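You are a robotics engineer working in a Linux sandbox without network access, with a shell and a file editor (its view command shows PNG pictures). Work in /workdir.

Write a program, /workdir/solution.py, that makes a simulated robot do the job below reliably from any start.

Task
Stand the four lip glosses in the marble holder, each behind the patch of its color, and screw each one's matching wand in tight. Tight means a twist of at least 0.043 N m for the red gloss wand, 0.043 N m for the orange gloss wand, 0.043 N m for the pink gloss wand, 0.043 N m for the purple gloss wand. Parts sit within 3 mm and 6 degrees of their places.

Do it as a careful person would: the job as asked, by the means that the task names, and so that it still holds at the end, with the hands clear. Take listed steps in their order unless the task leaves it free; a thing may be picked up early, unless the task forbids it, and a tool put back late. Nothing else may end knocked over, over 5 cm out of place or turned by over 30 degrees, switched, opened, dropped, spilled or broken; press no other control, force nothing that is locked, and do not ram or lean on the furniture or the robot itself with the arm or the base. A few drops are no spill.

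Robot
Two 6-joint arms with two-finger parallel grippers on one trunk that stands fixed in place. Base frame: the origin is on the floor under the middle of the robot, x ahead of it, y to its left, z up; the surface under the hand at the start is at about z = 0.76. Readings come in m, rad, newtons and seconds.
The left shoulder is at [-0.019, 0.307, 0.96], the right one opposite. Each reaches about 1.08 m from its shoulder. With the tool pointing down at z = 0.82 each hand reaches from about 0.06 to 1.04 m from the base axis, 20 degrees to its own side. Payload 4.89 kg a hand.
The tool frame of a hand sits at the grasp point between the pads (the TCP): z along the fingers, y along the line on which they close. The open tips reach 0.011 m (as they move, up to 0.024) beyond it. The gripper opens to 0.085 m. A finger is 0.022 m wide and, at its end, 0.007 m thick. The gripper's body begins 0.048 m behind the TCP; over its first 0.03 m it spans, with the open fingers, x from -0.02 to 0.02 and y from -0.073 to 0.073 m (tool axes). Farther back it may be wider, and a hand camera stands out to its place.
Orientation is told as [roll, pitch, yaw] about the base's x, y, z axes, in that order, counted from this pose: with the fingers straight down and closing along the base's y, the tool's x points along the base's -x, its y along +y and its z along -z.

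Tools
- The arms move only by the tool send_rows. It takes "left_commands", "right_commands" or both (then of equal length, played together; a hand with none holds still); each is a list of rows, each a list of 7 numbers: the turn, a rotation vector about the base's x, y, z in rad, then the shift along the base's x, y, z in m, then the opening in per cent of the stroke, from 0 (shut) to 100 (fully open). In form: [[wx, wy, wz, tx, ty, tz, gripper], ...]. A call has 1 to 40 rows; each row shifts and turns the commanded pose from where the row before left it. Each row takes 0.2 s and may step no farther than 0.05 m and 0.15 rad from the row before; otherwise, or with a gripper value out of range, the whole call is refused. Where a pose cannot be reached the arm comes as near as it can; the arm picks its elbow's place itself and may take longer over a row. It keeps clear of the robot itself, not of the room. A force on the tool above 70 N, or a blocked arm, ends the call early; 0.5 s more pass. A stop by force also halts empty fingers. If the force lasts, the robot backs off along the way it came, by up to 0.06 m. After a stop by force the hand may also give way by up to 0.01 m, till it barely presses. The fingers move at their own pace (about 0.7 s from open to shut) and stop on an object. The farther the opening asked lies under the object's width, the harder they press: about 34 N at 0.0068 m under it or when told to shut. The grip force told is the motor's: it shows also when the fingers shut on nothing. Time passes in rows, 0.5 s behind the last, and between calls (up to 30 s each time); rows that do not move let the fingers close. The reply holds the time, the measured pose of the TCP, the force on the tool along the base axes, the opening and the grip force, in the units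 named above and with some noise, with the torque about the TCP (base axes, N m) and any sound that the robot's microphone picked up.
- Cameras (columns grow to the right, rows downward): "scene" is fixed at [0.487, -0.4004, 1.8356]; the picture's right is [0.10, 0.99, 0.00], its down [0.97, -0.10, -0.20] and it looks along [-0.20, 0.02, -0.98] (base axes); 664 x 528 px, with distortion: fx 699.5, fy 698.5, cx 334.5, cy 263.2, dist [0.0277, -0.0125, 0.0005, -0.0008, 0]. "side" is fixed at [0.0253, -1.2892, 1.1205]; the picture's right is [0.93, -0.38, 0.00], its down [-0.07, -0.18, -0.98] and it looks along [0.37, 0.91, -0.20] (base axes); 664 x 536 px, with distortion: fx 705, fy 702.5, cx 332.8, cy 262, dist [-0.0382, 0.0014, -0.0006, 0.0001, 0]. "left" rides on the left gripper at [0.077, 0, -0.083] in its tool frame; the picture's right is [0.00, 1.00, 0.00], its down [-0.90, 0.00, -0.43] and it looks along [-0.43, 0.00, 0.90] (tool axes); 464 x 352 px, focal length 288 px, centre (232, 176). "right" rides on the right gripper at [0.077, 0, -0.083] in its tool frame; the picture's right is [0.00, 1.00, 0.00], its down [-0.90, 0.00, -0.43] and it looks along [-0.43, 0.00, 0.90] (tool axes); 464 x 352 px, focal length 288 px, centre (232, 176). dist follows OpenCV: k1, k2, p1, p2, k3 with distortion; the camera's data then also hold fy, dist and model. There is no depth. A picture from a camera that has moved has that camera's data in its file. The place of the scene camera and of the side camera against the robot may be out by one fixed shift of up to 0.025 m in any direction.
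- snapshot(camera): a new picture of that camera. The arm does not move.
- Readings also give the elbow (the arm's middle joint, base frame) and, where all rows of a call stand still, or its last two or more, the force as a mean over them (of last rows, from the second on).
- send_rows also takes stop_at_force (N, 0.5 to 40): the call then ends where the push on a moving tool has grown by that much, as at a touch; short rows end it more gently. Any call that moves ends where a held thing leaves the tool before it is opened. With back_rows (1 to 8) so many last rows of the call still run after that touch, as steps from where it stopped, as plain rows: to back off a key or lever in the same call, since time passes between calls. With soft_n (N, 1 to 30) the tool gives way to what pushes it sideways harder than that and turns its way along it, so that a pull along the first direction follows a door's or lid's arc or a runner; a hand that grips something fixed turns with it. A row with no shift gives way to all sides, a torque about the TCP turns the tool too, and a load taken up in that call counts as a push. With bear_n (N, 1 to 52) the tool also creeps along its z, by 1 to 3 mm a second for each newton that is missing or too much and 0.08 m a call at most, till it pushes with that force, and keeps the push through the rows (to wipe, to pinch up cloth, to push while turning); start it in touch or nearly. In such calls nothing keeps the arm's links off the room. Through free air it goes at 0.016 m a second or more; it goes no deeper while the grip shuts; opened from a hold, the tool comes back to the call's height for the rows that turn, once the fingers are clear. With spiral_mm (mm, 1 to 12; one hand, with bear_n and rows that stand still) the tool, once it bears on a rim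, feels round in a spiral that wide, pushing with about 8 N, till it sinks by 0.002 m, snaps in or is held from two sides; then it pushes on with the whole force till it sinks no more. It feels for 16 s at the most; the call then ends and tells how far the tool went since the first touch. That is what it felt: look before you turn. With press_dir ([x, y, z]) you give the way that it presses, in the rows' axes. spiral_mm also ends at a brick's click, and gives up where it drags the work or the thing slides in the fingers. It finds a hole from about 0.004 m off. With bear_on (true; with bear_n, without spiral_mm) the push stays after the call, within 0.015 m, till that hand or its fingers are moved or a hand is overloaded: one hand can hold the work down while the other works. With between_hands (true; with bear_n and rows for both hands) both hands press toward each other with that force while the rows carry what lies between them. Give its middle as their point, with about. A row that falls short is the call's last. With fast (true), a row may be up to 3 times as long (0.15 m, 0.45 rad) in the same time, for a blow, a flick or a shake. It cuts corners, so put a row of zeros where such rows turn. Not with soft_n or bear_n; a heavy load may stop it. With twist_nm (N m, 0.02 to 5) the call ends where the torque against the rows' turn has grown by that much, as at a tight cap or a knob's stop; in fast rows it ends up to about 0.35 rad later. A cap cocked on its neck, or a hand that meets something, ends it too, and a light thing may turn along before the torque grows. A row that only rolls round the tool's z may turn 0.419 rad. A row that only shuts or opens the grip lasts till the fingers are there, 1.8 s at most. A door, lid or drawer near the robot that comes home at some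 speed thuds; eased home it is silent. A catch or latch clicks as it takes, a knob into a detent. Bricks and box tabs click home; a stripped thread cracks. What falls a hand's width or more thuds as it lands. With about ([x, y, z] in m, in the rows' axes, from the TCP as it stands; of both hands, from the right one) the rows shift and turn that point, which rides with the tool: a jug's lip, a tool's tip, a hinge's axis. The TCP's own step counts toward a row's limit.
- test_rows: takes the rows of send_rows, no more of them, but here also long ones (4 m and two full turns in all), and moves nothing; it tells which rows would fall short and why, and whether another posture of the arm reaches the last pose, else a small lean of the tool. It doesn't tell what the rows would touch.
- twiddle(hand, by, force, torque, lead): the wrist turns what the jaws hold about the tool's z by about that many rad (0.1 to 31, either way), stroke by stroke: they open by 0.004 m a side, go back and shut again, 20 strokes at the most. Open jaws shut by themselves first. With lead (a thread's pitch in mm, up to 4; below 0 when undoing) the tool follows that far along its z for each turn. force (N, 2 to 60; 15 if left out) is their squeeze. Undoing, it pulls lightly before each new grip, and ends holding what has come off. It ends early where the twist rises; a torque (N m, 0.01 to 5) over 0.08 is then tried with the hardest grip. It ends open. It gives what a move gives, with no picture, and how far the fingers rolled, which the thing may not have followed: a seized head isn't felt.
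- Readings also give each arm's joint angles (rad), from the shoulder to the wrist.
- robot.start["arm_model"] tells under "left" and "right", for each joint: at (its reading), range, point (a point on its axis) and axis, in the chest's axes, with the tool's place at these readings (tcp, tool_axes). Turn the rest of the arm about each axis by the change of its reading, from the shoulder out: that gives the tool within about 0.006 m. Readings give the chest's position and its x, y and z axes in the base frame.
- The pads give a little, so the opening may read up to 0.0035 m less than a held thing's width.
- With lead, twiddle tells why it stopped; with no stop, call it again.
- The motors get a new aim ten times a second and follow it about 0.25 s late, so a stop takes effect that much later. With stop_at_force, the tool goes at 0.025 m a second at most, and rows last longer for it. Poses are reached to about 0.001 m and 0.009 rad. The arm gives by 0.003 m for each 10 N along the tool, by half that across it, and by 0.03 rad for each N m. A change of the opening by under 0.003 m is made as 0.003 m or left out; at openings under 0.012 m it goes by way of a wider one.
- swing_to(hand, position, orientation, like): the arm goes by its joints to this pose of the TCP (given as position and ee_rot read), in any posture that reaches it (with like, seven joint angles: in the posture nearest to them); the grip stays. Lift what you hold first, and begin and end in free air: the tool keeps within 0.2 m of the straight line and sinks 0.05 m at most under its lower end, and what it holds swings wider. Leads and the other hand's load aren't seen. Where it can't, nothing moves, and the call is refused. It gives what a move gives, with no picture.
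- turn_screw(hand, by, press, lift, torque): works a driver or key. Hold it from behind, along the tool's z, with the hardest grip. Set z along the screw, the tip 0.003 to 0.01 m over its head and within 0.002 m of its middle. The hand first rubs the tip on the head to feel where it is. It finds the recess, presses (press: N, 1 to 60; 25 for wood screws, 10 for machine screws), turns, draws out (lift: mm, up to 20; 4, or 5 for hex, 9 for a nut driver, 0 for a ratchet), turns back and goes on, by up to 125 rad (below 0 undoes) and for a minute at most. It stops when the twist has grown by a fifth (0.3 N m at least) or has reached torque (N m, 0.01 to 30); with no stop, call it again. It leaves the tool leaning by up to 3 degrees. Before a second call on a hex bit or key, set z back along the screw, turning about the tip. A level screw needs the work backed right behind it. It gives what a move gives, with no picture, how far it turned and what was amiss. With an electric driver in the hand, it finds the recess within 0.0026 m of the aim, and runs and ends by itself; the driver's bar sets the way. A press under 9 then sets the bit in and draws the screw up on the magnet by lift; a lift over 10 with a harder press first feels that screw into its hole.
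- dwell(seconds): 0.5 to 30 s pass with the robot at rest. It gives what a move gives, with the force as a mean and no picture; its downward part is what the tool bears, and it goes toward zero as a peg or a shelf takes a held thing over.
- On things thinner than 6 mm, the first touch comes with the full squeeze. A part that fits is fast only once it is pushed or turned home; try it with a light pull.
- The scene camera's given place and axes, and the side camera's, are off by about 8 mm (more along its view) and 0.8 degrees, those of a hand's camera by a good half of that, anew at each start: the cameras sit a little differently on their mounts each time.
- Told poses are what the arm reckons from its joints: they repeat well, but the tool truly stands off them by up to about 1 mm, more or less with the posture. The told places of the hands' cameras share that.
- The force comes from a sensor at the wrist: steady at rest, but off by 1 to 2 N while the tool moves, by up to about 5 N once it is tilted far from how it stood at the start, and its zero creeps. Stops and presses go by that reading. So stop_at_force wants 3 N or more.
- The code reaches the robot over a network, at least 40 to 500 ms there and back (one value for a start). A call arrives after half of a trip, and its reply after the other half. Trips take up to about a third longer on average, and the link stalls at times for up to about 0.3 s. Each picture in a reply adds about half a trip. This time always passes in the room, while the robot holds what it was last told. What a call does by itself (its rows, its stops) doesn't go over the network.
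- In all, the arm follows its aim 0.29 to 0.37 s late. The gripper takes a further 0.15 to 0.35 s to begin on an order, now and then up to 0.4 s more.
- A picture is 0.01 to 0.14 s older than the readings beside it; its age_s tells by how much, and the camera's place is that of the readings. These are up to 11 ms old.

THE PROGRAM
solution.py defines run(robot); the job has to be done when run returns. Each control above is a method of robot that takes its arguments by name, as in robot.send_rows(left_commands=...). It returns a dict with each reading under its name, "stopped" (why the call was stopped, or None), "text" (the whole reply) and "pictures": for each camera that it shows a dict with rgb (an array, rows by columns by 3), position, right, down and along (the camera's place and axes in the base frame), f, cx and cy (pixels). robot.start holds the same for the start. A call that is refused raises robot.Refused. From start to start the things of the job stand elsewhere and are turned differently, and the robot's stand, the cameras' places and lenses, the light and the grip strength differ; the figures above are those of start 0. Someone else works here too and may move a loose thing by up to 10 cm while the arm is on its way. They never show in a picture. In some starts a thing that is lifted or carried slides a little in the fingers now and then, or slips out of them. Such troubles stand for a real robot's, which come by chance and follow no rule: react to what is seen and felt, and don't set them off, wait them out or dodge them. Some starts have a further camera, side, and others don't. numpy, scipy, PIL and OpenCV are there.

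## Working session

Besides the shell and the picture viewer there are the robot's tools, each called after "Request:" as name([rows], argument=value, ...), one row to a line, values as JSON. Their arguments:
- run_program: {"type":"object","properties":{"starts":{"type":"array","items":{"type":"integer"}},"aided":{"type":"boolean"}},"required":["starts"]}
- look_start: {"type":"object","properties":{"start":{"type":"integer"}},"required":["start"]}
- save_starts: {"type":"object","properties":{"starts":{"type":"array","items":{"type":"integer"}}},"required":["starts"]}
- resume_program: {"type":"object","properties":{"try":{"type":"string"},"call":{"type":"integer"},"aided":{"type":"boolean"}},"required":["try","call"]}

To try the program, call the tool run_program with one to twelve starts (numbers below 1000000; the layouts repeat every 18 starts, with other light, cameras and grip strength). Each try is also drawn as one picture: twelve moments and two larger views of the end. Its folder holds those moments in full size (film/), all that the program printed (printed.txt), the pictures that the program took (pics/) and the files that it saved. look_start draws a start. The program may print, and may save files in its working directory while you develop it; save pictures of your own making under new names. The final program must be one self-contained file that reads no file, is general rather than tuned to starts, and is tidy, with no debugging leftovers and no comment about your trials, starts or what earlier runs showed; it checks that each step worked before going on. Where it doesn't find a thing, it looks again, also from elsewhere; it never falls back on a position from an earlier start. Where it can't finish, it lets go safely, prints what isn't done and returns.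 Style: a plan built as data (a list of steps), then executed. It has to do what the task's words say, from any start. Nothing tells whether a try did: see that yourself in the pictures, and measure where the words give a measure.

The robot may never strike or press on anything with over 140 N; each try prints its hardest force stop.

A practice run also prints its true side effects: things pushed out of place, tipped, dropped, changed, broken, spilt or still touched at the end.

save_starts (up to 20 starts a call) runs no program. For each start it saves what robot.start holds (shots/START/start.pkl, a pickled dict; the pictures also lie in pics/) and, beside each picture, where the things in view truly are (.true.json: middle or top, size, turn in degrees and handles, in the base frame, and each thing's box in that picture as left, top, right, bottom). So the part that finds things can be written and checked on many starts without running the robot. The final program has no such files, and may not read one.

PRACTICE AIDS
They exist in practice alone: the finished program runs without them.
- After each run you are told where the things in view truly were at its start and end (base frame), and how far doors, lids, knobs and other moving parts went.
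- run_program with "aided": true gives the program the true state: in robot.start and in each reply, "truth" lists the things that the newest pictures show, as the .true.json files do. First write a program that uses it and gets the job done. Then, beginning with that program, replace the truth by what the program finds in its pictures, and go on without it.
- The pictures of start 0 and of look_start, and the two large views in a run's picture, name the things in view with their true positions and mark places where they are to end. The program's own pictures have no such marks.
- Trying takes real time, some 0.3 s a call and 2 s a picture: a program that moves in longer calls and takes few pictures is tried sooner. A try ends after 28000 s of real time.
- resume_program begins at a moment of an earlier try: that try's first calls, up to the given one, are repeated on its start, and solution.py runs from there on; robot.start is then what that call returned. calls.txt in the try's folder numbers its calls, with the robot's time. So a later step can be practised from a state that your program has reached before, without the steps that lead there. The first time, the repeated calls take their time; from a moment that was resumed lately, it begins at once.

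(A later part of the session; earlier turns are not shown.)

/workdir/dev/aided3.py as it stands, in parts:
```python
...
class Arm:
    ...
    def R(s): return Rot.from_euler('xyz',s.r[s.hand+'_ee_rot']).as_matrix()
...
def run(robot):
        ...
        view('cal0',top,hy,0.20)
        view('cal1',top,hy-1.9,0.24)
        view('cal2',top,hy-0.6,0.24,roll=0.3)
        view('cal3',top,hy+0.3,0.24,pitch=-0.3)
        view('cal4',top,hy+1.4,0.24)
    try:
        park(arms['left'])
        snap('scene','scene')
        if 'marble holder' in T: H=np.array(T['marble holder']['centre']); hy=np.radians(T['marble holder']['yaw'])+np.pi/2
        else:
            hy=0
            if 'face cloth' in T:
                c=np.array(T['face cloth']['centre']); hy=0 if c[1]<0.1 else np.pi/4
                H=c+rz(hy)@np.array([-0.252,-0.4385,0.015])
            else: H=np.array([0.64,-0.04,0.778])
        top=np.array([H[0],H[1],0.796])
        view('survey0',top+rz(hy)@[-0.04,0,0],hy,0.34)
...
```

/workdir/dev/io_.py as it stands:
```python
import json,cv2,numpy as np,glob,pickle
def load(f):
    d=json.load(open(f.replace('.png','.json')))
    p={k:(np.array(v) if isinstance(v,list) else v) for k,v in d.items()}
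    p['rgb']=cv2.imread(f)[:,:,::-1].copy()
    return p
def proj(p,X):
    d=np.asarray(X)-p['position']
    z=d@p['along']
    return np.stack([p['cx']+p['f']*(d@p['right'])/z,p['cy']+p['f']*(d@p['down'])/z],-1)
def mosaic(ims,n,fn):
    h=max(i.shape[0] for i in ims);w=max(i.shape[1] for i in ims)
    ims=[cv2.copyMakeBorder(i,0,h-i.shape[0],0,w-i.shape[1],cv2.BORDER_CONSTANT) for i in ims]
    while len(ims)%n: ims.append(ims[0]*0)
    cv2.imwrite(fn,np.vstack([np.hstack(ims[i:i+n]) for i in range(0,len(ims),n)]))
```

View /workdir/dev/m0.png

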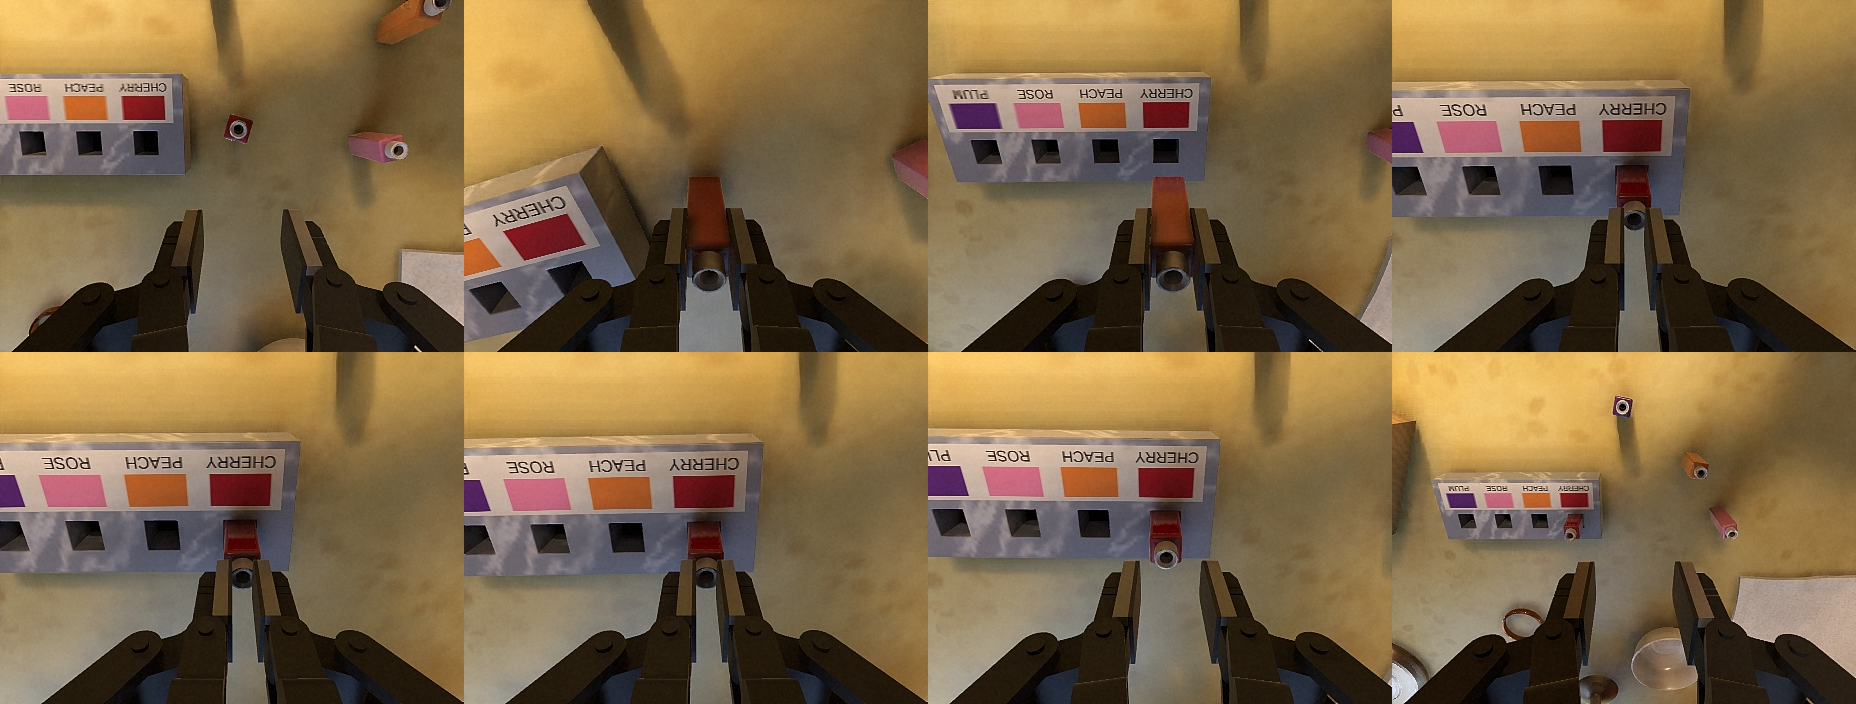

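```bash
cd /workdir; cat > dev/t2.py <<'E'
import pickle,sys,cv2,numpy as np,glob
for f in sorted(glob.glob('runs/*/log.pkl')):
    L=pickle.load(open(f,'rb')); T={}; held=set(); out=[]
    for e in L:
        w=e['tag'].split()
        if len(w)>1 and w[1]=='gripped': held.add(w[0]+' lip gloss')
        if len(w)>1 and w[1]=='wgripped': held.add(w[0]+' gloss wand')
        for n,t in e['truth'].items():
            if n in T and n not in held and 'clip' not in n and np.linalg.norm(np.subtract(t['centre'],T[n]['centre']))>0.0025: out.append((e['tag'],n,T[n]['centre'],t['centre'],T[n].get('yaw'),t.get('yaw')))
            T[n]=t
    print(f,len(L),out[:5])
E
python3 dev/t2.py
```

```text
runs/007_start2/log.pkl 50 []
runs/007_start4/log.pkl 62 []
runs/009_start0/log.pkl 68 []
runs/009_start11/log.pkl 68 []
runs/009_start2/log.pkl 73 []
runs/009_start3/log.pkl 61 []
runs/010_start1/log.pkl 70 []
runs/010_start10/log.pkl 74 []
runs/010_start5/log.pkl 74 []
runs/010_start6/log.pkl 61 []
runs/010_start8/log.pkl 70 []
runs/010_start9/log.pkl 65 []
```

```bash
cd /workdir; cat > dev/data.py <<'E'
import pickle,glob,numpy as np
FILES=[f for f in sorted(glob.glob('/workdir/runs/0[01]*/log.pkl')) if '007_start2' not in f and int(f.split('/')[-2][:3])<=10]
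def logs():
    for f in FILES: yield f.split('/')[-2],pickle.load(open(f,'rb'))
E
cat > dev/t3.py <<'E'
import sys,cv2,numpy as np
sys.path.insert(0,'dev')
from io_ import *; from data import *
import matplotlib; matplotlib.use('Agg'); import matplotlib.pyplot as plt
COL=['red','orange','pink','purple']
def rz(a): c,s=np.cos(a),np.sin(a); return np.array([[c,-s,0],[s,c,0],[0,0,1]])
def samp(p,X):
    uv=proj(p,X).astype(np.float32).reshape(1,-1,2); return cv2.remap(p['rgb'].astype(np.float32),uv[...,0],uv[...,1],cv2.INTER_LINEAR)[0]
def feat(rgb,w):
    l=np.log((rgb+8)/(w+8)); return np.stack([l[...,0]-l[...,1],l[...,2]-l[...,1]],-1)
fig,ax=plt.subplots(3,4,figsize=(19,13)); ax=ax.ravel()
for k,(name,L) in enumerate(logs()):
    t={}
    for e in L: t.setdefault(e['tag'],e)
    e=t['cal0']; h=e['truth']['marble holder']; R=rz(np.radians(h['yaw'])+np.pi/2); H=np.array(h['centre']); H[2]=0.796
    p=e['pic']
    g=np.array([[u,v,0] for u in np.linspace(-.035,-.003,12) for v in np.linspace(-.09,.09,60)])
    s=samp(p,H+g@R.T); w=np.median(s[np.argsort(s.min(1))[-200:]],0)
    for e in L:
        if e['cam']!='right': continue
        if e['tag'] in('survey1','wands0'):
            f=feat(cv2.blur(e['pic']['rgb'],(3,3))[:200:4,::4].reshape(-1,3).astype(float),w); ax[k].plot(*f.T,'.',ms=1,c='0.6')
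    for i,c in enumerate(COL):
        pc=samp(p,[H+R@[-0.01375,0.069-0.046*i,0]])[0]; ax[k].plot(*feat(pc,w),'*',ms=22,c=c,mec='k',zorder=5)
        for tag in [c+' look',c+' hover',c+' wlook',c+' whover']:
            if tag not in t or t[tag]['cam']!='right': continue
            e=t[tag]; o=e['truth'][c+(' gloss wand' if ' w' in tag else ' lip gloss')]; X=np.array(o['centre'])
            zs=np.linspace(.818,.846,12) if ' w' in tag else np.linspace(.768,.805,12)
            uv=proj(e['pic'],[[X[0],X[1],z] for z in zs]); 
            im=cv2.blur(e['pic']['rgb'],(3,3)).astype(float)
            px=np.array([im[int(v)+dv,int(u)+du] for u,v in uv for du in(-4,0,4) for dv in (0,)])
            ax[k].plot(*feat(px,w).T,'x' if ' w' in tag else 'o',ms=4,c=c)
    ax[k].set_title(name+str(w.round())); ax[k].set_xlim(-.3,2.2); ax[k].set_ylim(-1.2,1.2); ax[k].grid()
plt.tight_layout(); plt.savefig('dev/m0.png',dpi=90)
E
python3 dev/t3.py
```

```text
Traceback (most recent call last):
  File "/workdir/dev/t3.py", line 4, in <module>
    import matplotlib; matplotlib.use('Agg'); import matplotlib.pyplot as plt
    ^^^^^^^^^^^^^^^^^
ModuleNotFoundError: No module named 'matplotlib'
```

View /workdir/dev/m0.png

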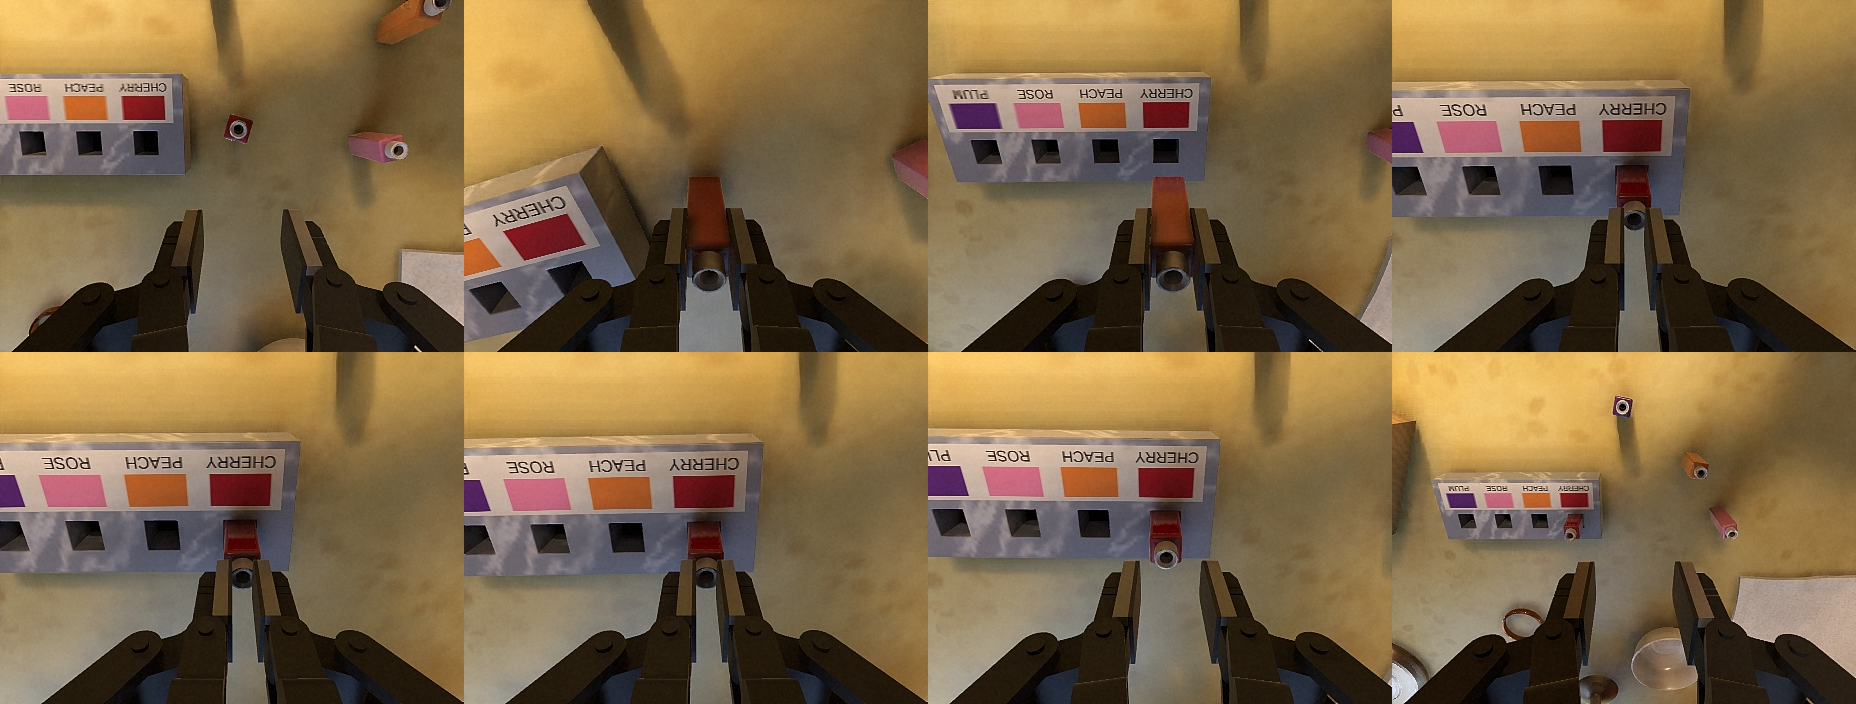

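```bash
cd /workdir; python3 - <<'E'
s=open('dev/t3.py').read()
s=s.replace("import matplotlib; matplotlib.use('Agg'); import matplotlib.pyplot as plt","""
BGR={'red':(0,0,230),'orange':(0,150,255),'pink':(220,120,255),'purple':(160,0,110),'0.6':(150,150,150)}
class A:
    def __init__(s):
        s.im=np.full((380,420,3),255,np.uint8)
        for x in np.arange(0,2.2,.5): cv2.line(s.im,s.px(x,-1.2),s.px(x,1.2),(220,220,220))
        for y in np.arange(-1,1.2,.5): cv2.line(s.im,s.px(-.3,y),s.px(2.2,y),(220,220,220) if y else (0,0,0))
    def px(s,x,y): return (int((x+.3)*160),int((1.2-y)*160))
    def plot(s,x,y,m,c,**k):
        for a,b in zip(np.atleast_1d(x),np.atleast_1d(y)):
            if m=='*': cv2.circle(s.im,s.px(a,b),9,(0,0,0),2); cv2.circle(s.im,s.px(a,b),7,BGR[c],2)
            elif m=='.': cv2.circle(s.im,s.px(a,b),0,BGR[c],-1)
            elif m=='o': cv2.circle(s.im,s.px(a,b),2,BGR[c],-1)
            else: cv2.drawMarker(s.im,s.px(a,b),BGR[c],cv2.MARKER_TILTED_CROSS,6)
""")
s=s.replace("fig,ax=plt.subplots(3,4,figsize=(19,13)); ax=ax.ravel()","ax=[A() for _ in range(12)]")
s=s[:s.index("    ax[k].set_title")]+"    cv2.putText(ax[k].im,name+str(w.round()),(5,15),0,0.45,(0,0,0))\nmosaic([a.im for a in ax],4,'dev/m0.png')\n"
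open('dev/t3.py','w').write(s)
E
python3 dev/t3.py
```

```text
(no output)
```

View /workdir/dev/m0.png

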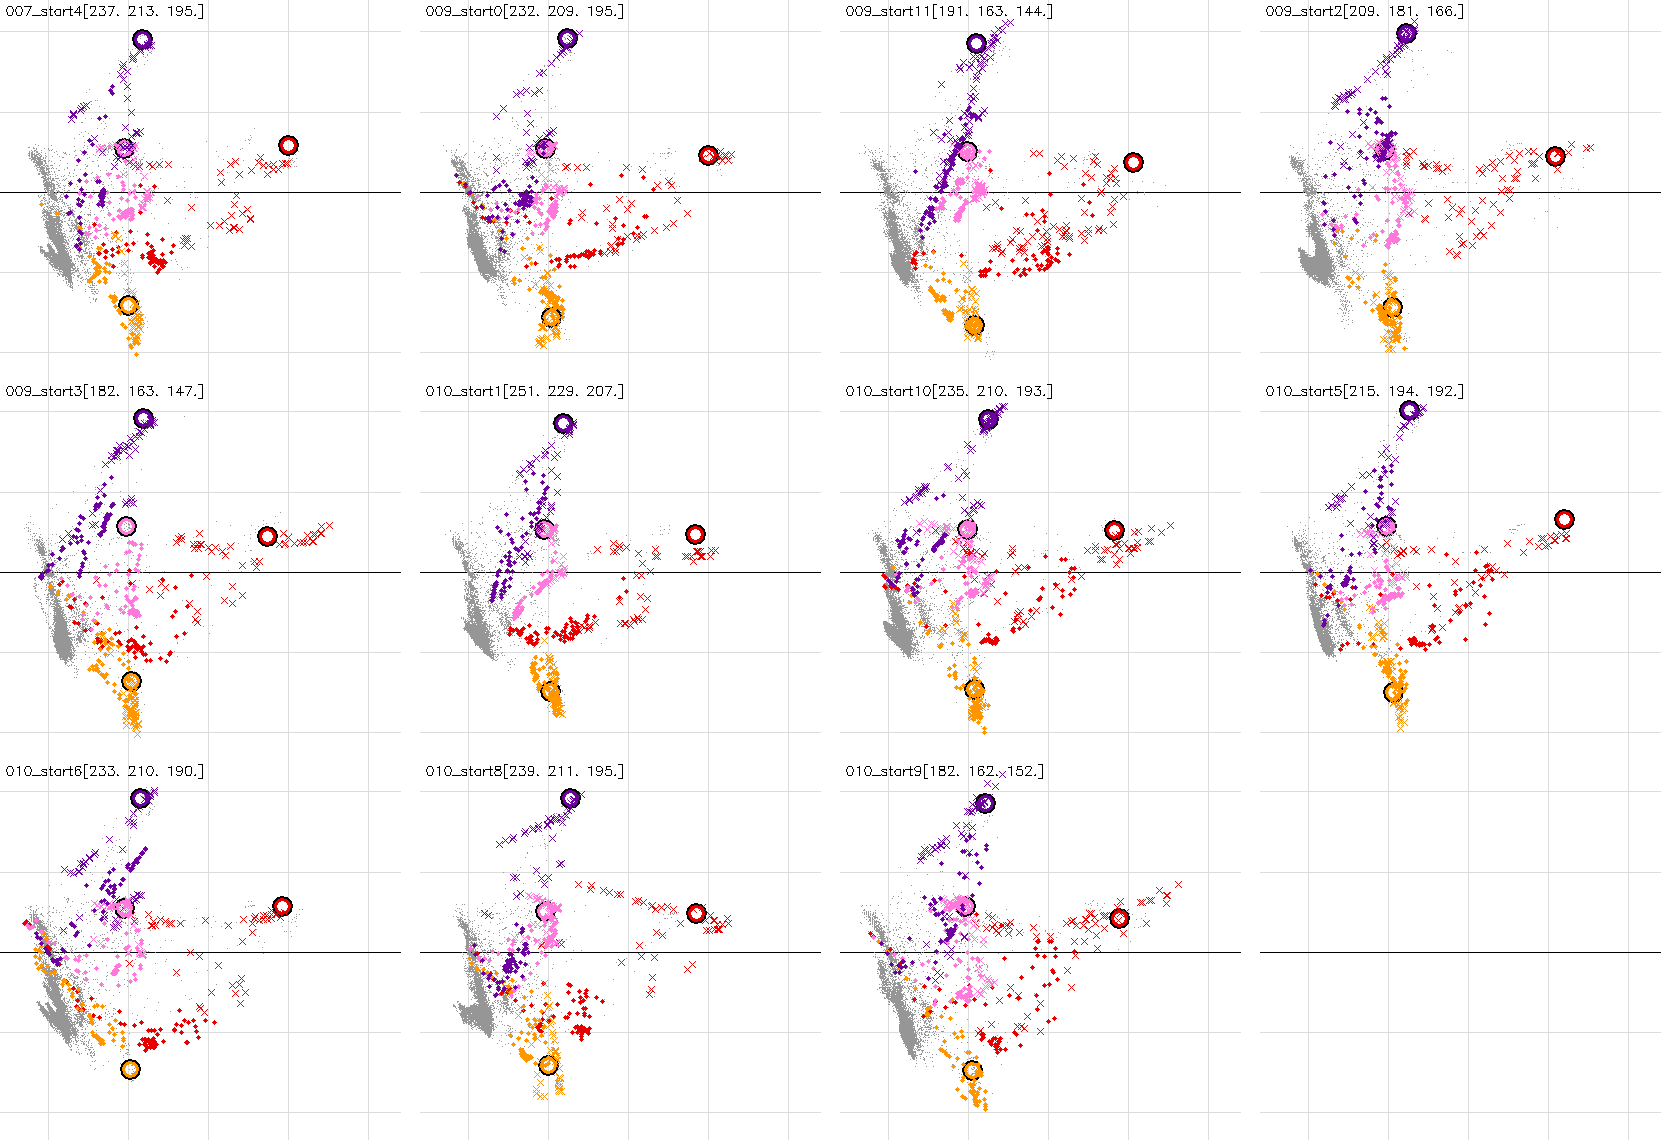

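```bash
cd /workdir; python3 - <<'E'
import pickle,json,glob,numpy as np
for s in range(18):
    S=pickle.load(open(f'shots/{s}/start.pkl','rb')); T={}
    for f in glob.glob(f'shots/{s}/pics/*.true.json'):
        d=json.load(open(f)); d=d['things'] if isinstance(d,dict) and 'things' in d else d
        for t in d: T[t['name']]=t
    g=lambda n:T[n]['centre'][:2] if n in T else None
    print(s,'L',np.round(S['left_position'],2),np.round(S['left_ee_rot'],1),'R',np.round(S['right_position'],2),np.round(S['right_ee_rot'],1),'H',g('marble holder'),'M',g('makeup mirror') or g('mirror light knob'))
    if s==12: print({n:(t['centre'],t['size']) for n,t in T.items() if 'gloss' not in n and 'size' in t and t['centre'][2]+t['size'][2]/2>0.82})
E
python3 - <<'E'
import cv2,sys
sys.path.insert(0,'/workdir/dev')
from io_ import *
import glob
ims=[]
for f in sorted(glob.glob('/workdir/runs/010_start1/film/*'))[:40]: print(f,cv2.imread(f).shape) if f.endswith('png') and len(ims)<0 else None
for s in (0,3,6):
    for f in glob.glob(f'/workdir/shots/{s}/pics/000_side.png'):
        ims.append(cv2.imread(f))
mosaic(ims,3,'/workdir/dev/m0.png')
E
```

```text
0 L [ 0.47 -0.03  1.11] [0. 0. 0.] R [ 0.35 -0.89  1.09] [-0.  0.  0.] H None M None
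1 L [ 0.47 -0.05  1.12] [0. 0. 0.] R [ 0.31 -0.78  1.1 ] [ 0.  0. -0.] H None M None
2 L [0.61 0.39 1.03] [0. 0. 0.] R [ 0.66 -0.16  1.03] [ 0.  0. -0.] H [0.764, 0.071] M None
3 L [0.54 0.15 1.08] [0. 0. 0.] R [ 0.49 -0.27  1.11] [0. 0. 0.] H None M None
4 L [ 0.56 -0.03  1.05] [0. 0. 0.] R [ 0.29 -0.76  1.02] [0. 0. 0.] H [0.54, -0.49] M None
5 L [ 0.38 -0.08  1.11] [0. 0. 0.] R [ 0.49 -0.55  1.1 ] [-0. -0.  0.] H [0.59, -0.44] M None
6 L [ 0.47 -0.04  1.12] [ 0. -0.  0.] R [ 0.38 -0.56  1.04] [-0. -0. -0.] H [0.54, -0.49] M None
7 L [ 0.56 -0.01  1.04] [ 0.  0. -0.] R [ 0.37 -0.53  1.09] [-0.  0.  0.] H [0.49, -0.49] M None
8 L [ 0.47 -0.08  1.05] [0. 0. 0.] R [ 0.16 -0.8   1.1 ] [0. 0. 0.] H None M None
9 L [0.52 0.21 1.07] [ 0. -0.  0.] R [ 0.52 -0.22  1.11] [0. 0. 0.] H [0.764, -0.071] M None
10 L [0.54 0.14 1.04] [0. 0. 0.] R [ 0.62 -0.46  1.06] [ 0.  0. -0.] H [0.764, -0.141] M None
11 L [0.5  0.33 1.04] [0. 0. 0.] R [ 0.65 -0.16  1.02] [0. 0. 0.] H [0.764, 0.071] M None
12 L [0.56 0.27 1.11] [ 0. -0.  0.] R [ 0.63 -0.35  1.12] [ 0. -0.  0.] H None M [0.912, -0.371]
{}
13 L [0.52 0.2  1.1 ] [-0.  0.  0.] R [ 0.5  -0.34  1.04] [0. 0. 0.] H None M None
14 L [ 0.56 -0.02  1.05] [0. 0. 0.] R [ 0.31 -0.79  1.08] [-0. -0. -0.] H None M None
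15 L [0.55 0.23 1.05] [0. 0. 0.] R [ 0.61 -0.21  1.05] [0. 0. 0.] H [0.764, 0.0] M None
16 L [ 0.56 -0.02  1.03] [0. 0. 0.] R [ 0.35 -0.89  1.06] [0. 0. 0.] H None M None
17 L [0.55 0.08 1.1 ] [0. 0. 0.] R [ 0.62 -0.38  1.04] [0. 0. 0.] H [0.764, -0.07] M None
```

View /workdir/dev/m0.png

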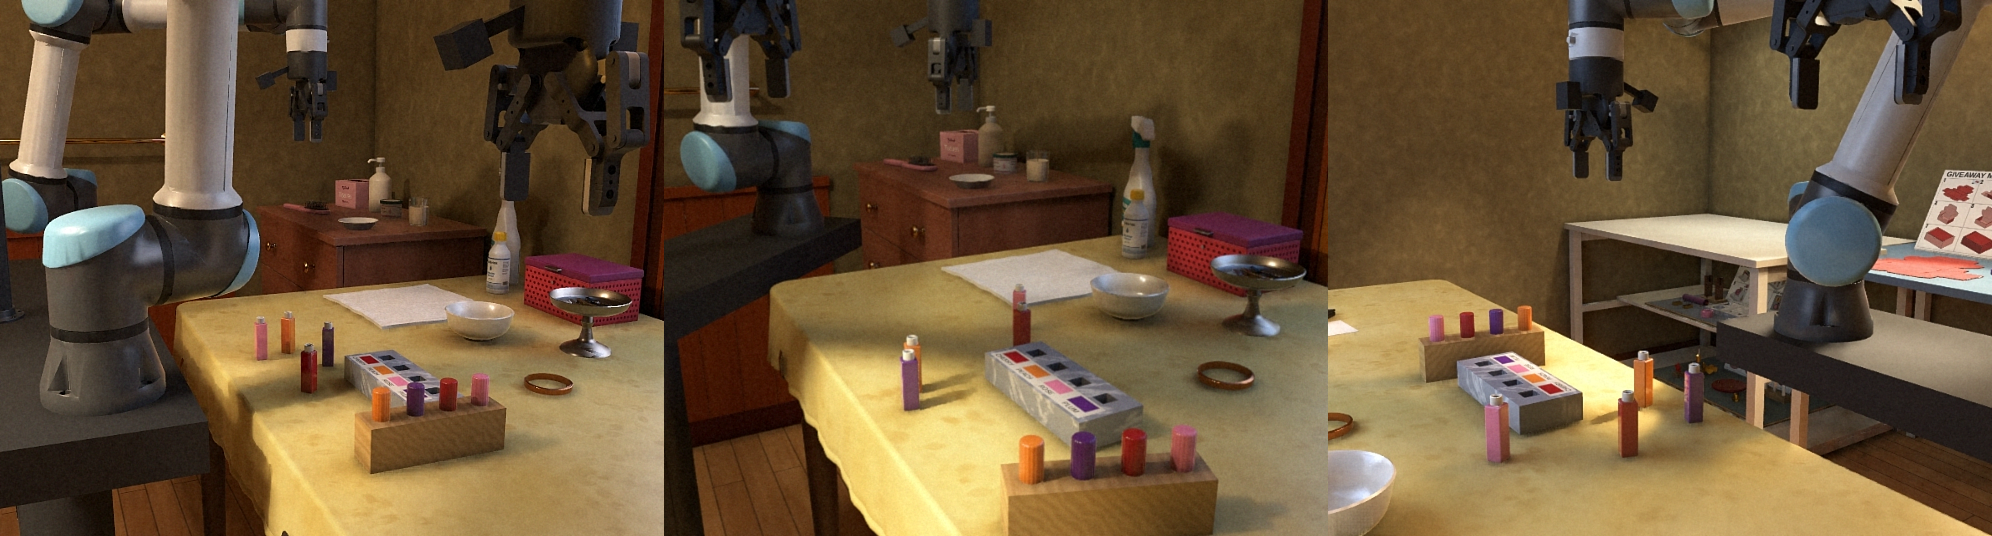

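```bash
mkdir -p /workdir/src; cd /workdir; cat > src/a_head.py <<'E'
"""Stand four lip glosses in the marble holder and screw each one's wand in tight.

Poses are 4 x 4 matrices in the base frame. A hand's frame sits at its grasp point and is
parallel to the base frame when the fingers point straight down and close along y. A part's
frame sits at its lower end (a tube's foot, a wand's tip) with z along it.
"""
import itertools
from dataclasses import dataclass, field

import cv2
import numpy as np
from scipy.optimize import least_squares, linear_sum_assignment
from scipy.spatial.transform import Rotation

UP = np.array([0.0, 0.0, 1.0])
TABLE_Z = 0.76

# Nominal hues as (log red/green, log blue/green); they only put names to the holder's patches.
HUES = {"red": (1.5, 0.25), "orange": (0.5, -0.75), "pink": (0.5, 0.28), "purple": (0.6, 0.95)}

# The holder's frame sits in the middle of its top, with x from the patches toward the pockets.
HOLDER_SIZE = np.array([0.080, 0.200, 0.036])
LABEL = (-0.019, 0.0, 0.034, 0.185)  # rectangles: middle x, y and size in x, y
PATCHES = [(-0.01375, 0.04625 * k, 0.0184, 0.0334) for k in (1.5, 0.5, -0.5, -1.5)]
POCKETS = [(0.014, 0.046 * k, 0.0196, 0.0196) for k in (1.5, 0.5, -0.5, -1.5)]
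POCKET_DEPTH = 0.026
BLOCK_SIZE = np.array([0.170, 0.046, 0.052])


# ---------------------------------------------------------------------------------- geometry

def unit(v):
    return v / np.maximum(np.linalg.norm(v, axis=-1, keepdims=True), 1e-12)


def wrap(angle, period=2 * np.pi):
    return (angle + period / 2) % period - period / 2


def pose(place=(0, 0, 0), turn=(0, 0, 0)):
    """The pose at this place, turned by this rotation vector."""
    result = np.eye(4)
    result[:3, :3] = cv2.Rodrigues(np.array(turn, float))[0]
    result[:3, 3] = place
    return result


def inverse(frame):
    return np.linalg.inv(frame)


def carry(frame, points):
    """Points given in a frame, told in that frame's parent."""
    return np.asarray(points) @ frame[:3, :3].T + frame[:3, 3]


def heading(frame):
    return np.arctan2(frame[1, 0] - frame[0, 1], frame[0, 0] + frame[1, 1])


def corners(rectangle):
    x, y, length, width = rectangle
    return np.array([(x + i * length / 2, y + j * width / 2, 0) for i, j in ((1, 1), (-1, 1), (-1, -1), (1, -1))])


def ring_segments(points):
    return np.stack([points, np.roll(points, -1, axis=0)], axis=1)


@dataclass
class Box:
    frame: np.ndarray
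    size: np.ndarray

    def distance(self, points):
        """Signed distance of points from the surface, negative inside."""
        excess = np.abs((points - self.frame[:3, 3]) @ self.frame[:3, :3]) - np.asarray(self.size) / 2
        return np.linalg.norm(np.maximum(excess, 0), axis=-1) + np.minimum(excess.max(axis=-1), 0)

    def hides(self, points, eye):
        """Which points lie behind this box as seen from the eye."""
        start = (points - self.frame[:3, 3]) @ self.frame[:3, :3]
        ray = (eye - points) @ self.frame[:3, :3] + 1e-12
        half = np.asarray(self.size) / 2
        crossings = np.stack([(-half - start) / ray, (half - start) / ray])
        enter, leave = crossings.min(axis=0).max(axis=-1), crossings.max(axis=0).min(axis=-1)
        return (enter < leave) & (leave > 0.01)


def gripper_boxes(hand, gap):
    """The fingers, their links and the gripper's body, for a hand at this pose and opening."""
    boxes = [Box(hand @ pose((0, 0, 0.075)), (0.044, 0.12, 0.056))]
    for side in (-1, 1):
        boxes += [Box(hand @ pose((0, side * (gap / 2 + 0.004), -0.002)), (0.022, 0.008, 0.038)),
                  Box(hand @ pose((0, side * (gap / 2 + 0.009), 0.006)), (0.022, 0.010, 0.024)),
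                  Box(hand @ pose((0, side * (gap / 2 + 0.015), 0.033)), (0.028, 0.022, 0.036))]
    return boxes


E
cat > src/b_view.py <<'E'
# ---------------------------------------------------------------------------------- pictures

def chroma(rgb, white):
    """Colour without brightness: log red/green and log blue/green, zero for white."""
    level = np.log((rgb + 8) / (white + 8))
    return level[..., [0, 2]] - level[..., [1]]


def tint(hue):
    """How far a colour lies toward the glosses; light and shade on the table leave it near zero."""
    return hue[..., 0] + 0.3 * hue[..., 1]


@dataclass
class Camera:
    """What has been learnt about one camera: how it truly sits, and how it shows colours."""
    mount: np.ndarray = field(default_factory=lambda: np.zeros(6))
    white: np.ndarray = field(default_factory=lambda: np.array([220.0, 200.0, 185.0]))
    hues: dict = field(default_factory=lambda: dict(HUES))
    calibrated: bool = False


class View:
    """One picture with its camera, and the boxes that stand in front of what it shows."""

    def __init__(self, picture, camera, blinds=()):
        self.rgb = np.asarray(picture["rgb"], np.float32)
        self.camera, self.blinds = camera, list(blinds)
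        self.told = pose(picture["position"])
        axes = np.column_stack([picture["right"], picture["down"], picture["along"]])
        self.told[:3, :3] = Rotation.from_matrix(axes).as_matrix()
        self.focal = np.array([picture["f"], picture.get("fy", picture["f"])])
        self.centre = np.array([picture["cx"], picture["cy"]])
        self.radial = np.asarray(picture.get("dist", (0, 0)))[:2]
        self.hue = chroma(cv2.GaussianBlur(self.rgb, (0, 0), 0.7), camera.white).astype(np.float32)
        self.tint = tint(self.hue)

    @property
    def frame(self):
        return self.told @ pose(self.camera.mount[:3], self.camera.mount[3:])

    @property
    def eye(self):
        return self.frame[:3, 3]

    def project(self, points):
        frame = self.frame
        local = (points - frame[:3, 3]) @ frame[:3, :3]
        flat = local[..., :2] / np.maximum(local[..., 2:], 1e-3)
        square = np.minimum((flat ** 2).sum(axis=-1, keepdims=True), 1)
        return flat * (1 + square * (self.radial[0] + square * self.radial[1])) * self.focal + self.centre

    def lift(self, pixels, height):
        """The points at this height that these pixels show."""
        flat = (np.asarray(pixels) - self.centre) / self.focal
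        rays = np.concatenate([flat, np.ones_like(flat[..., :1])], axis=-1) @ self.frame[:3, :3].T
        return self.eye + rays * (height - self.eye[2]) / np.minimum(rays[..., 2:], -1e-3)

    def shows(self, points, others=()):
        pixels = self.project(points)
        shown = ((pixels > 2) & (pixels < np.array(self.rgb.shape[1::-1]) - 3)).all(axis=-1)
        for box in (*self.blinds, *others):
            shown &= ~box.hides(points, self.eye)
        return shown


def sample(image, pixels):
    """An image's values at sub-pixel places of any array shape."""
    flat = pixels.reshape(-1, 2).astype(np.float32)
    padded = np.resize(flat, (len(flat) // 1024 + 1, 1024, 2))
    values = cv2.remap(image, padded, None, cv2.INTER_LINEAR, borderMode=cv2.BORDER_REPLICATE)
    return values.reshape(-1, *image.shape[2:])[:len(flat)].reshape(pixels.shape[:-1] + image.shape[2:])


def find_edges(view, segments, reach):
    """For each segment, the best colour edge within reach (pixels): place, normal and strength."""
    ends = view.project(segments)
    along = ends[:, 1] - ends[:, 0]
    normal = unit(along[:, ::-1] * (1, -1))
    offsets = np.arange(-reach - 1, reach + 1.01, 0.5)
    stations = ends[:, :1] + np.linspace(0.15, 0.85, 5)[:, None] * along[:, None]
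    profile = sample(view.rgb, stations[:, :, None] + offsets[:, None] * normal[:, None, None]).mean(axis=1)
    slope = np.linalg.norm(profile[:, 2:] - profile[:, :-2], axis=-1)
    slope /= np.sqrt(profile.mean(axis=(1, 2)) * 120 + 1000)[:, None]
    peaks = (slope[:, 1:-1] >= slope[:, 2:]) & (slope[:, 1:-1] >= slope[:, :-2])
    merit = peaks * np.sqrt(slope[:, 1:-1]) * np.exp(-0.7 * (offsets[2:-2] / reach) ** 2)
    rows, best = np.arange(len(ends)), merit.argmax(axis=1)
    before, at, after = (slope[rows, best + k] for k in range(3))
    shift = offsets[best + 2] + 0.25 * np.clip((after - before) / (2 * at - before - after + 1e-6), -1, 1)
    return ends.mean(axis=1) + shift[:, None] * normal, normal, at * peaks[rows, best]


def fit_edges(views, start, spread, outline, reaches=(5, 3, 2, 1.5), cameras=None):
    """Move a thing from its start pose until its outline lies on the edges in the views.

    spread tells how far each of the six local freedoms may be expected to be off (0 holds it);
    outline(view, frame) gives the thing's visible edges in its own frame. With cameras, that
    camera's mount is fitted too. Returns the pose and the share of the outline that was found.
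    """
    spread = np.concatenate([spread, [0.004] * 3 + [0.008] * 3 if cameras else []])
    free = np.flatnonzero(spread)

    def unpack(scaled):
        values = np.zeros(len(spread))
        values[free] = scaled * spread[free]
        if cameras:
            cameras.mount = values[6:]
        return start @ pose(values[:3], values[3:6])

    def misses(frame, found):
        return np.concatenate([((view.project(carry(frame, ends)).mean(axis=1) - place) * normal).sum(axis=1)
                               for view, ends, place, normal in found])

    scaled, support = np.zeros(len(free)), 0.0
    if cameras:
        scaled[-6:] = cameras.mount / spread[6:]
    for reach in reaches:
        frame = unpack(scaled)
        found, weights, lengths = [], [], []
        for view in views:
            ends = outline(view, frame)
            if len(ends):
                place, normal, strength = find_edges(view, carry(frame, ends), reach)
                found.append((view, ends, place, normal))
                weights.append(np.clip(strength / 0.1, 0, 1))
                lengths.append(np.linalg.norm(np.diff(view.project(carry(frame, ends)), axis=1)[:, 0], axis=1))
        if not found:
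            return start, 0.0
        weights, lengths = np.concatenate(weights), np.concatenate(lengths)
        trust = weights * np.sqrt(np.minimum(lengths / 12, 1))

        def residuals(values):
            miss = misses(unpack(values), found)
            softened = np.sign(miss) * reach * 0.3 * np.sqrt(np.log1p((miss / (reach * 0.3)) ** 2))
            return np.concatenate([trust * softened / 0.4, values])

        scaled = least_squares(residuals, scaled, max_nfev=6, diff_step=None).x
        support = (lengths * weights * np.exp(-misses(unpack(scaled), found) ** 2)).sum() / lengths.sum()
    return unpack(scaled), support


E
cat > src/c_holder.py <<'E'
# ---------------------------------------------------------------------------------- the holder

def holder_outline(blinds=()):
    edges = np.concatenate([ring_segments(corners(rectangle)) for rectangle in PATCHES + POCKETS])

    def outline(view, frame):
        stations = edges[:, :1] + np.linspace(0.1, 0.9, 3)[:, None] * (edges[:, 1:] - edges[:, :1])
        return edges[view.shows(carry(frame, stations), blinds).all(axis=1)]

    return outline


def holder_guesses(view, middle, radius, height, headings, step=0.002):
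    """Likely poses of the holder: a row of tinted patches on a label, before a row of dark pockets."""
    def square(half):
        ticks = np.arange(-round(half / step), round(half / step) + 1) * step
        return np.stack([*np.meshgrid(ticks, ticks), np.zeros((len(ticks),) * 2)], axis=-1)

    def covers(rectangles, local):
        return sum((np.abs(local[..., :2] - r[:2]) < np.array(r[2:]) / 2).all(axis=-1) for r in rectangles) * 1.0

    ground = square(radius + 0.11) + (middle[0], middle[1], height)
    pixels, shown = view.project(ground), view.shows(ground)
    layers = [np.clip(sample(view.tint, pixels), 0.1, 0.5), np.log(sample(view.rgb, pixels).max(axis=-1) + 20)]
    layers = [np.where(shown, layer, np.median(layer)).astype(np.float32) for layer in layers]
    guesses = []
    for angle in headings:
        local = carry(pose(turn=-angle * UP), square(0.11))
        top = covers([(0, 0, *HOLDER_SIZE[:2])], local)
        score = 0
        for layer, pattern in zip(layers, (covers(PATCHES, local), 0.4 * covers([LABEL], local) - covers(POCKETS, local))):
            pattern = (top * (pattern - pattern[top > 0].mean())).astype(np.float32)
            mask = (top / top.sum()).astype(np.float32)
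            variance = (cv2.matchTemplate(layer ** 2, mask, cv2.TM_CCORR)
                        - cv2.matchTemplate(layer, mask, cv2.TM_CCORR) ** 2)
            scale = np.linalg.norm(pattern) * np.sqrt(top.sum() * (np.maximum(variance, 0) + 0.003))
            score = score + cv2.matchTemplate(layer, pattern, cv2.TM_CCORR) / scale / 2
        row, column = np.unravel_index(score.argmax(), score.shape)
        margin = len(local) // 2
        guesses.append((score.max(), pose(ground[row + margin, column + margin], angle * UP)))
    return sorted(guesses, key=lambda guess: -guess[0])


def read_patches(view, holder):
    """Learn the camera's white and the patches' hues; returns each colour's place in the row."""
    def colours(rectangle):
        x, y, length, width = rectangle
        grid = itertools.product(np.linspace(-0.35, 0.35, 8), np.linspace(-0.35, 0.35, 12))
        points = carry(holder, [(x + i * length, y + j * width, 0) for i, j in grid])
        return sample(view.rgb, view.project(points))

    label = colours(LABEL)
    view.camera.white = np.median(label[np.argsort(label.min(axis=1))[-20:]], axis=0)
    hues = np.array([chroma(np.median(colours(patch), axis=0), view.camera.white) for patch in PATCHES])
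    misfit = np.linalg.norm(np.array(list(HUES.values()))[:, None] - hues, axis=-1)
    slots = dict(zip(HUES, linear_sum_assignment(misfit)[1]))
    view.camera.hues = {colour: hues[slot] for colour, slot in slots.items()}
    return slots


E
cat > dev/build.sh <<'E'
#!/bin/bash
cd /workdir; cat src/[a-z]_*.py | sed -e :a -e '/^\n*$/{$d;N;ba' -e '}' > dev/prog.py
E
chmod +x dev/build.sh; dev/build.sh; cat > dev/t4.py <<'E'
import sys,time,pickle,json,glob
sys.path.insert(0,'/workdir/dev')
from prog import *; from io_ import *
for s in range(18):
    S=pickle.load(open(f'/workdir/shots/{s}/start.pkl','rb'))
    v=View(S['pictures']['scene'],Camera()); t=time.process_time()
    g=holder_guesses(v,(0.65,-0.2),0.5,0.796,np.radians(np.arange(0,360,7.5)),step=0.003)
    oth=[x for x in g if np.linalg.norm(x[1][:3,3]-g[0][1][:3,3])>0.02 or abs(wrap(heading(x[1])-heading(g[0][1])))>0.4]
    print(s,round(g[0][0],2),g[0][1][:2,3].round(3),round(np.degrees(heading(g[0][1]))),'next',round(oth[0][0],2),round(time.process_time()-t,1))
E
python3 dev/t4.py
```

```text
0 0.83 [ 0.455 -0.461] 0 next 0.45 0.6
1 0.83 [ 0.464 -0.461] 0 next 0.54 0.6
2 0.81 [0.746 0.055] 45 next 0.42 0.5
3 0.81 [ 0.743 -0.131] 45 next 0.54 0.6
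4 0.83 [ 0.551 -0.485] 0 next 0.44 0.5
5 0.82 [ 0.605 -0.446] 0 next 0.51 0.5
6 0.83 [ 0.554 -0.491] 0 next 0.41 0.5
7 0.83 [ 0.491 -0.485] 0 next 0.45 0.5
8 0.79 [ 0.53 -0.5 ] 0 next 0.54 0.5
9 0.83 [ 0.743 -0.077] 45 next 0.39 0.5
10 0.83 [ 0.743 -0.134] 45 next 0.39 0.5
11 0.79 [0.764 0.064] 45 next 0.41 0.5
12 0.81 [ 0.623 -0.059] 0 next 0.54 0.5
13 0.85 [ 0.761 -0.071] 45 next 0.44 0.5
14 0.81 [ 0.542 -0.419] 0 next 0.52 0.5
15 0.81 [ 0.776 -0.017] 45 next 0.46 0.5
16 0.85 [ 0.479 -0.479] 0 next 0.47 0.5
17 0.81 [ 0.779 -0.062] 45 next 0.4 0.5
```

```bash
cd /workdir; cat > dev/cal.py <<'E'
import sys,time,pickle
sys.path.insert(0,'/workdir/dev')
from prog import *; from io_ import *; from data import *
def hand_of(e):
    T=pose(e['p']); T[:3,:3]=e['R']; return T
def mk(e,cam): return View(e['pic'],cam,gripper_boxes(hand_of(e),e['gap']))
def true_holder(e):
    h=e['truth']['marble holder']; return pose([*h['centre'][:2],0.796],(np.radians(h['yaw'])+np.pi/2)*UP)
def calibrate(L,hand='right',order=('cal0','cal3','cal2','cal4','cal1'),zs=0.002):
    t={}
    for e in L:
        if e['cam']==hand: t.setdefault(e['tag'],e)
    cam=Camera(); Ht=true_holder(t['cal0'])
    v=mk(t['cal0'],cam); H=holder_guesses(v,Ht[:2,3]+0.01,0.05,0.796,heading(Ht)+np.radians(np.arange(-9,10,3)))[0][1]
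    views=[]
    for k in order:
        views.append(mk(t[k],cam)); H[2,3]=0.796
        H,sup=fit_edges(views,H,[0.01,0.01,zs,0,0,0.05],holder_outline(),reaches=(6,4,2,1.5),cameras=cam)
    slots=read_patches(views[0],H); cam.calibrated=True
    return cam,H,Ht,sup,views,slots
if __name__=='__main__':
    res=[]
    for name,L in logs():
        for hand in ('right','left'):
            if not any(e['cam']==hand for e in L): continue
            t0=time.process_time(); cam,H,Ht,sup,views,slots=calibrate(L,hand)
            print(name,hand,'err',((H-Ht)[:3,3]*1e3).round(2),round(np.degrees(heading(H)-heading(Ht)),2),'sup',round(sup,2),'mount',(cam.mount*1e3).round(1),round(time.process_time()-t0,1),list(slots.values())==[0,1,2,3])
            E=np.concatenate([ring_segments(corners(r)) for r in PATCHES+POCKETS])
            for v in views:
                pl,n,st=find_edges(v,carry(H,E),2); X=carry(inverse(H),v.lift(pl,H[2,3])); d=X-E.mean(1); nn=unit(np.cross(E[:,1]-E[:,0],UP))
                res.append(np.where(v.shows(carry(H,E.mean(1))),(d*nn).sum(1),np.nan))
    res=np.array(res)*1e3; print(np.nanmedian(res,0).reshape(8,4).round(2)); print(np.nanstd(res,0).reshape(8,4).round(2))
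E
python3 dev/cal.py
```

```text
007_start4 right err [0.75 1.15 0.88] -0.01 sup 0.88 mount [ 0.9 -1.3 -6.  -5.4 -7.  -3.1] 0.5 True
009_start0 right err [1.03 0.59 1.74] 0.26 sup 0.84 mount [ 3.4  1.1 14.4  5.4  4.6 -0.2] 0.5 True
009_start11 right err [ 0.41 -1.06  0.7 ] 0.0 sup 0.94 mount [ 3.1 -0.5 -4.   2.3  3.8 -1.9] 0.4 True
009_start2 right err [-0.9  -1.66  0.39] -0.13 sup 0.94 mount [-0.8 -1.  -8.2 -7.4 -0.2  0.3] 0.4 True
009_start2 left err [-0.91 -0.49  0.35] -0.31 sup 0.89 mount [-2.8  2.4 -3.   5.1 -2.3 -0.2] 0.4 True
009_start3 right err [-1.6  -0.36  0.59] 0.3 sup 0.92 mount [ 0.6 -0.6 -9.  -9.3 -6.5 -0.8] 0.4 True
010_start1 right err [-0.45 -2.51  1.51] 0.07 sup 0.92 mount [-5.6 -2.6 -5.6  0.5  2.3  1.3] 0.4 True
010_start10 right err [-1.66 -0.41  0.61] 0.04 sup 0.94 mount [-3.  -0.6 -2.2 -6.4 14.9  1.4] 0.4 True
010_start5 right err [ 0.59 -1.22  1.97] -0.34 sup 0.93 mount [ 1.4 -0.1  0.8 -9.4  4.8 -0.8] 0.4 True
010_start6 right err [ 1.15 -1.    1.43] 0.16 sup 0.95 mount [-1.7  2.7  3.5 -6.1 16.1 -1.4] 0.4 True
010_start8 right err [-1.78 -0.07  2.11] 0.49 sup 0.84 mount [  1.8  -0.8  -9.8 -11.1   1.2  -0.2] 0.4 True
010_start9 right err [-1.63 -1.59  0.64] -0.18 sup 0.92 mount [-5.1 -0.3 -2.1 -7.6  3.3  4.3] 0.4 True
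[[-0.03 -0.03  0.07 -0.19]
 [-0.03  0.03  0.05 -0.05]
 [ 0.07  0.04 -0.01 -0.03]
 [ 0.09 -0.05 -0.11 -0.15]
 [-0.04 -0.3  -0.31 -0.06]
 [-0.13 -0.32 -0.12 -0.08]
 [-0.29 -0.29 -0.1  -0.13]
 [-0.33 -0.33  0.03 -0.05]]
[[0.24 0.18 0.31 0.24]
 [0.21 0.15 0.25 0.17]
 [0.24 0.13 0.21 0.13]
 [0.33 0.2  0.22 0.21]
 [0.18 0.25 0.27 0.2 ]
 [0.2  0.29 0.29 0.39]
 [0.27 0.31 0.27 0.35]
 [0.3  0.34 0.21 0.29]]
```

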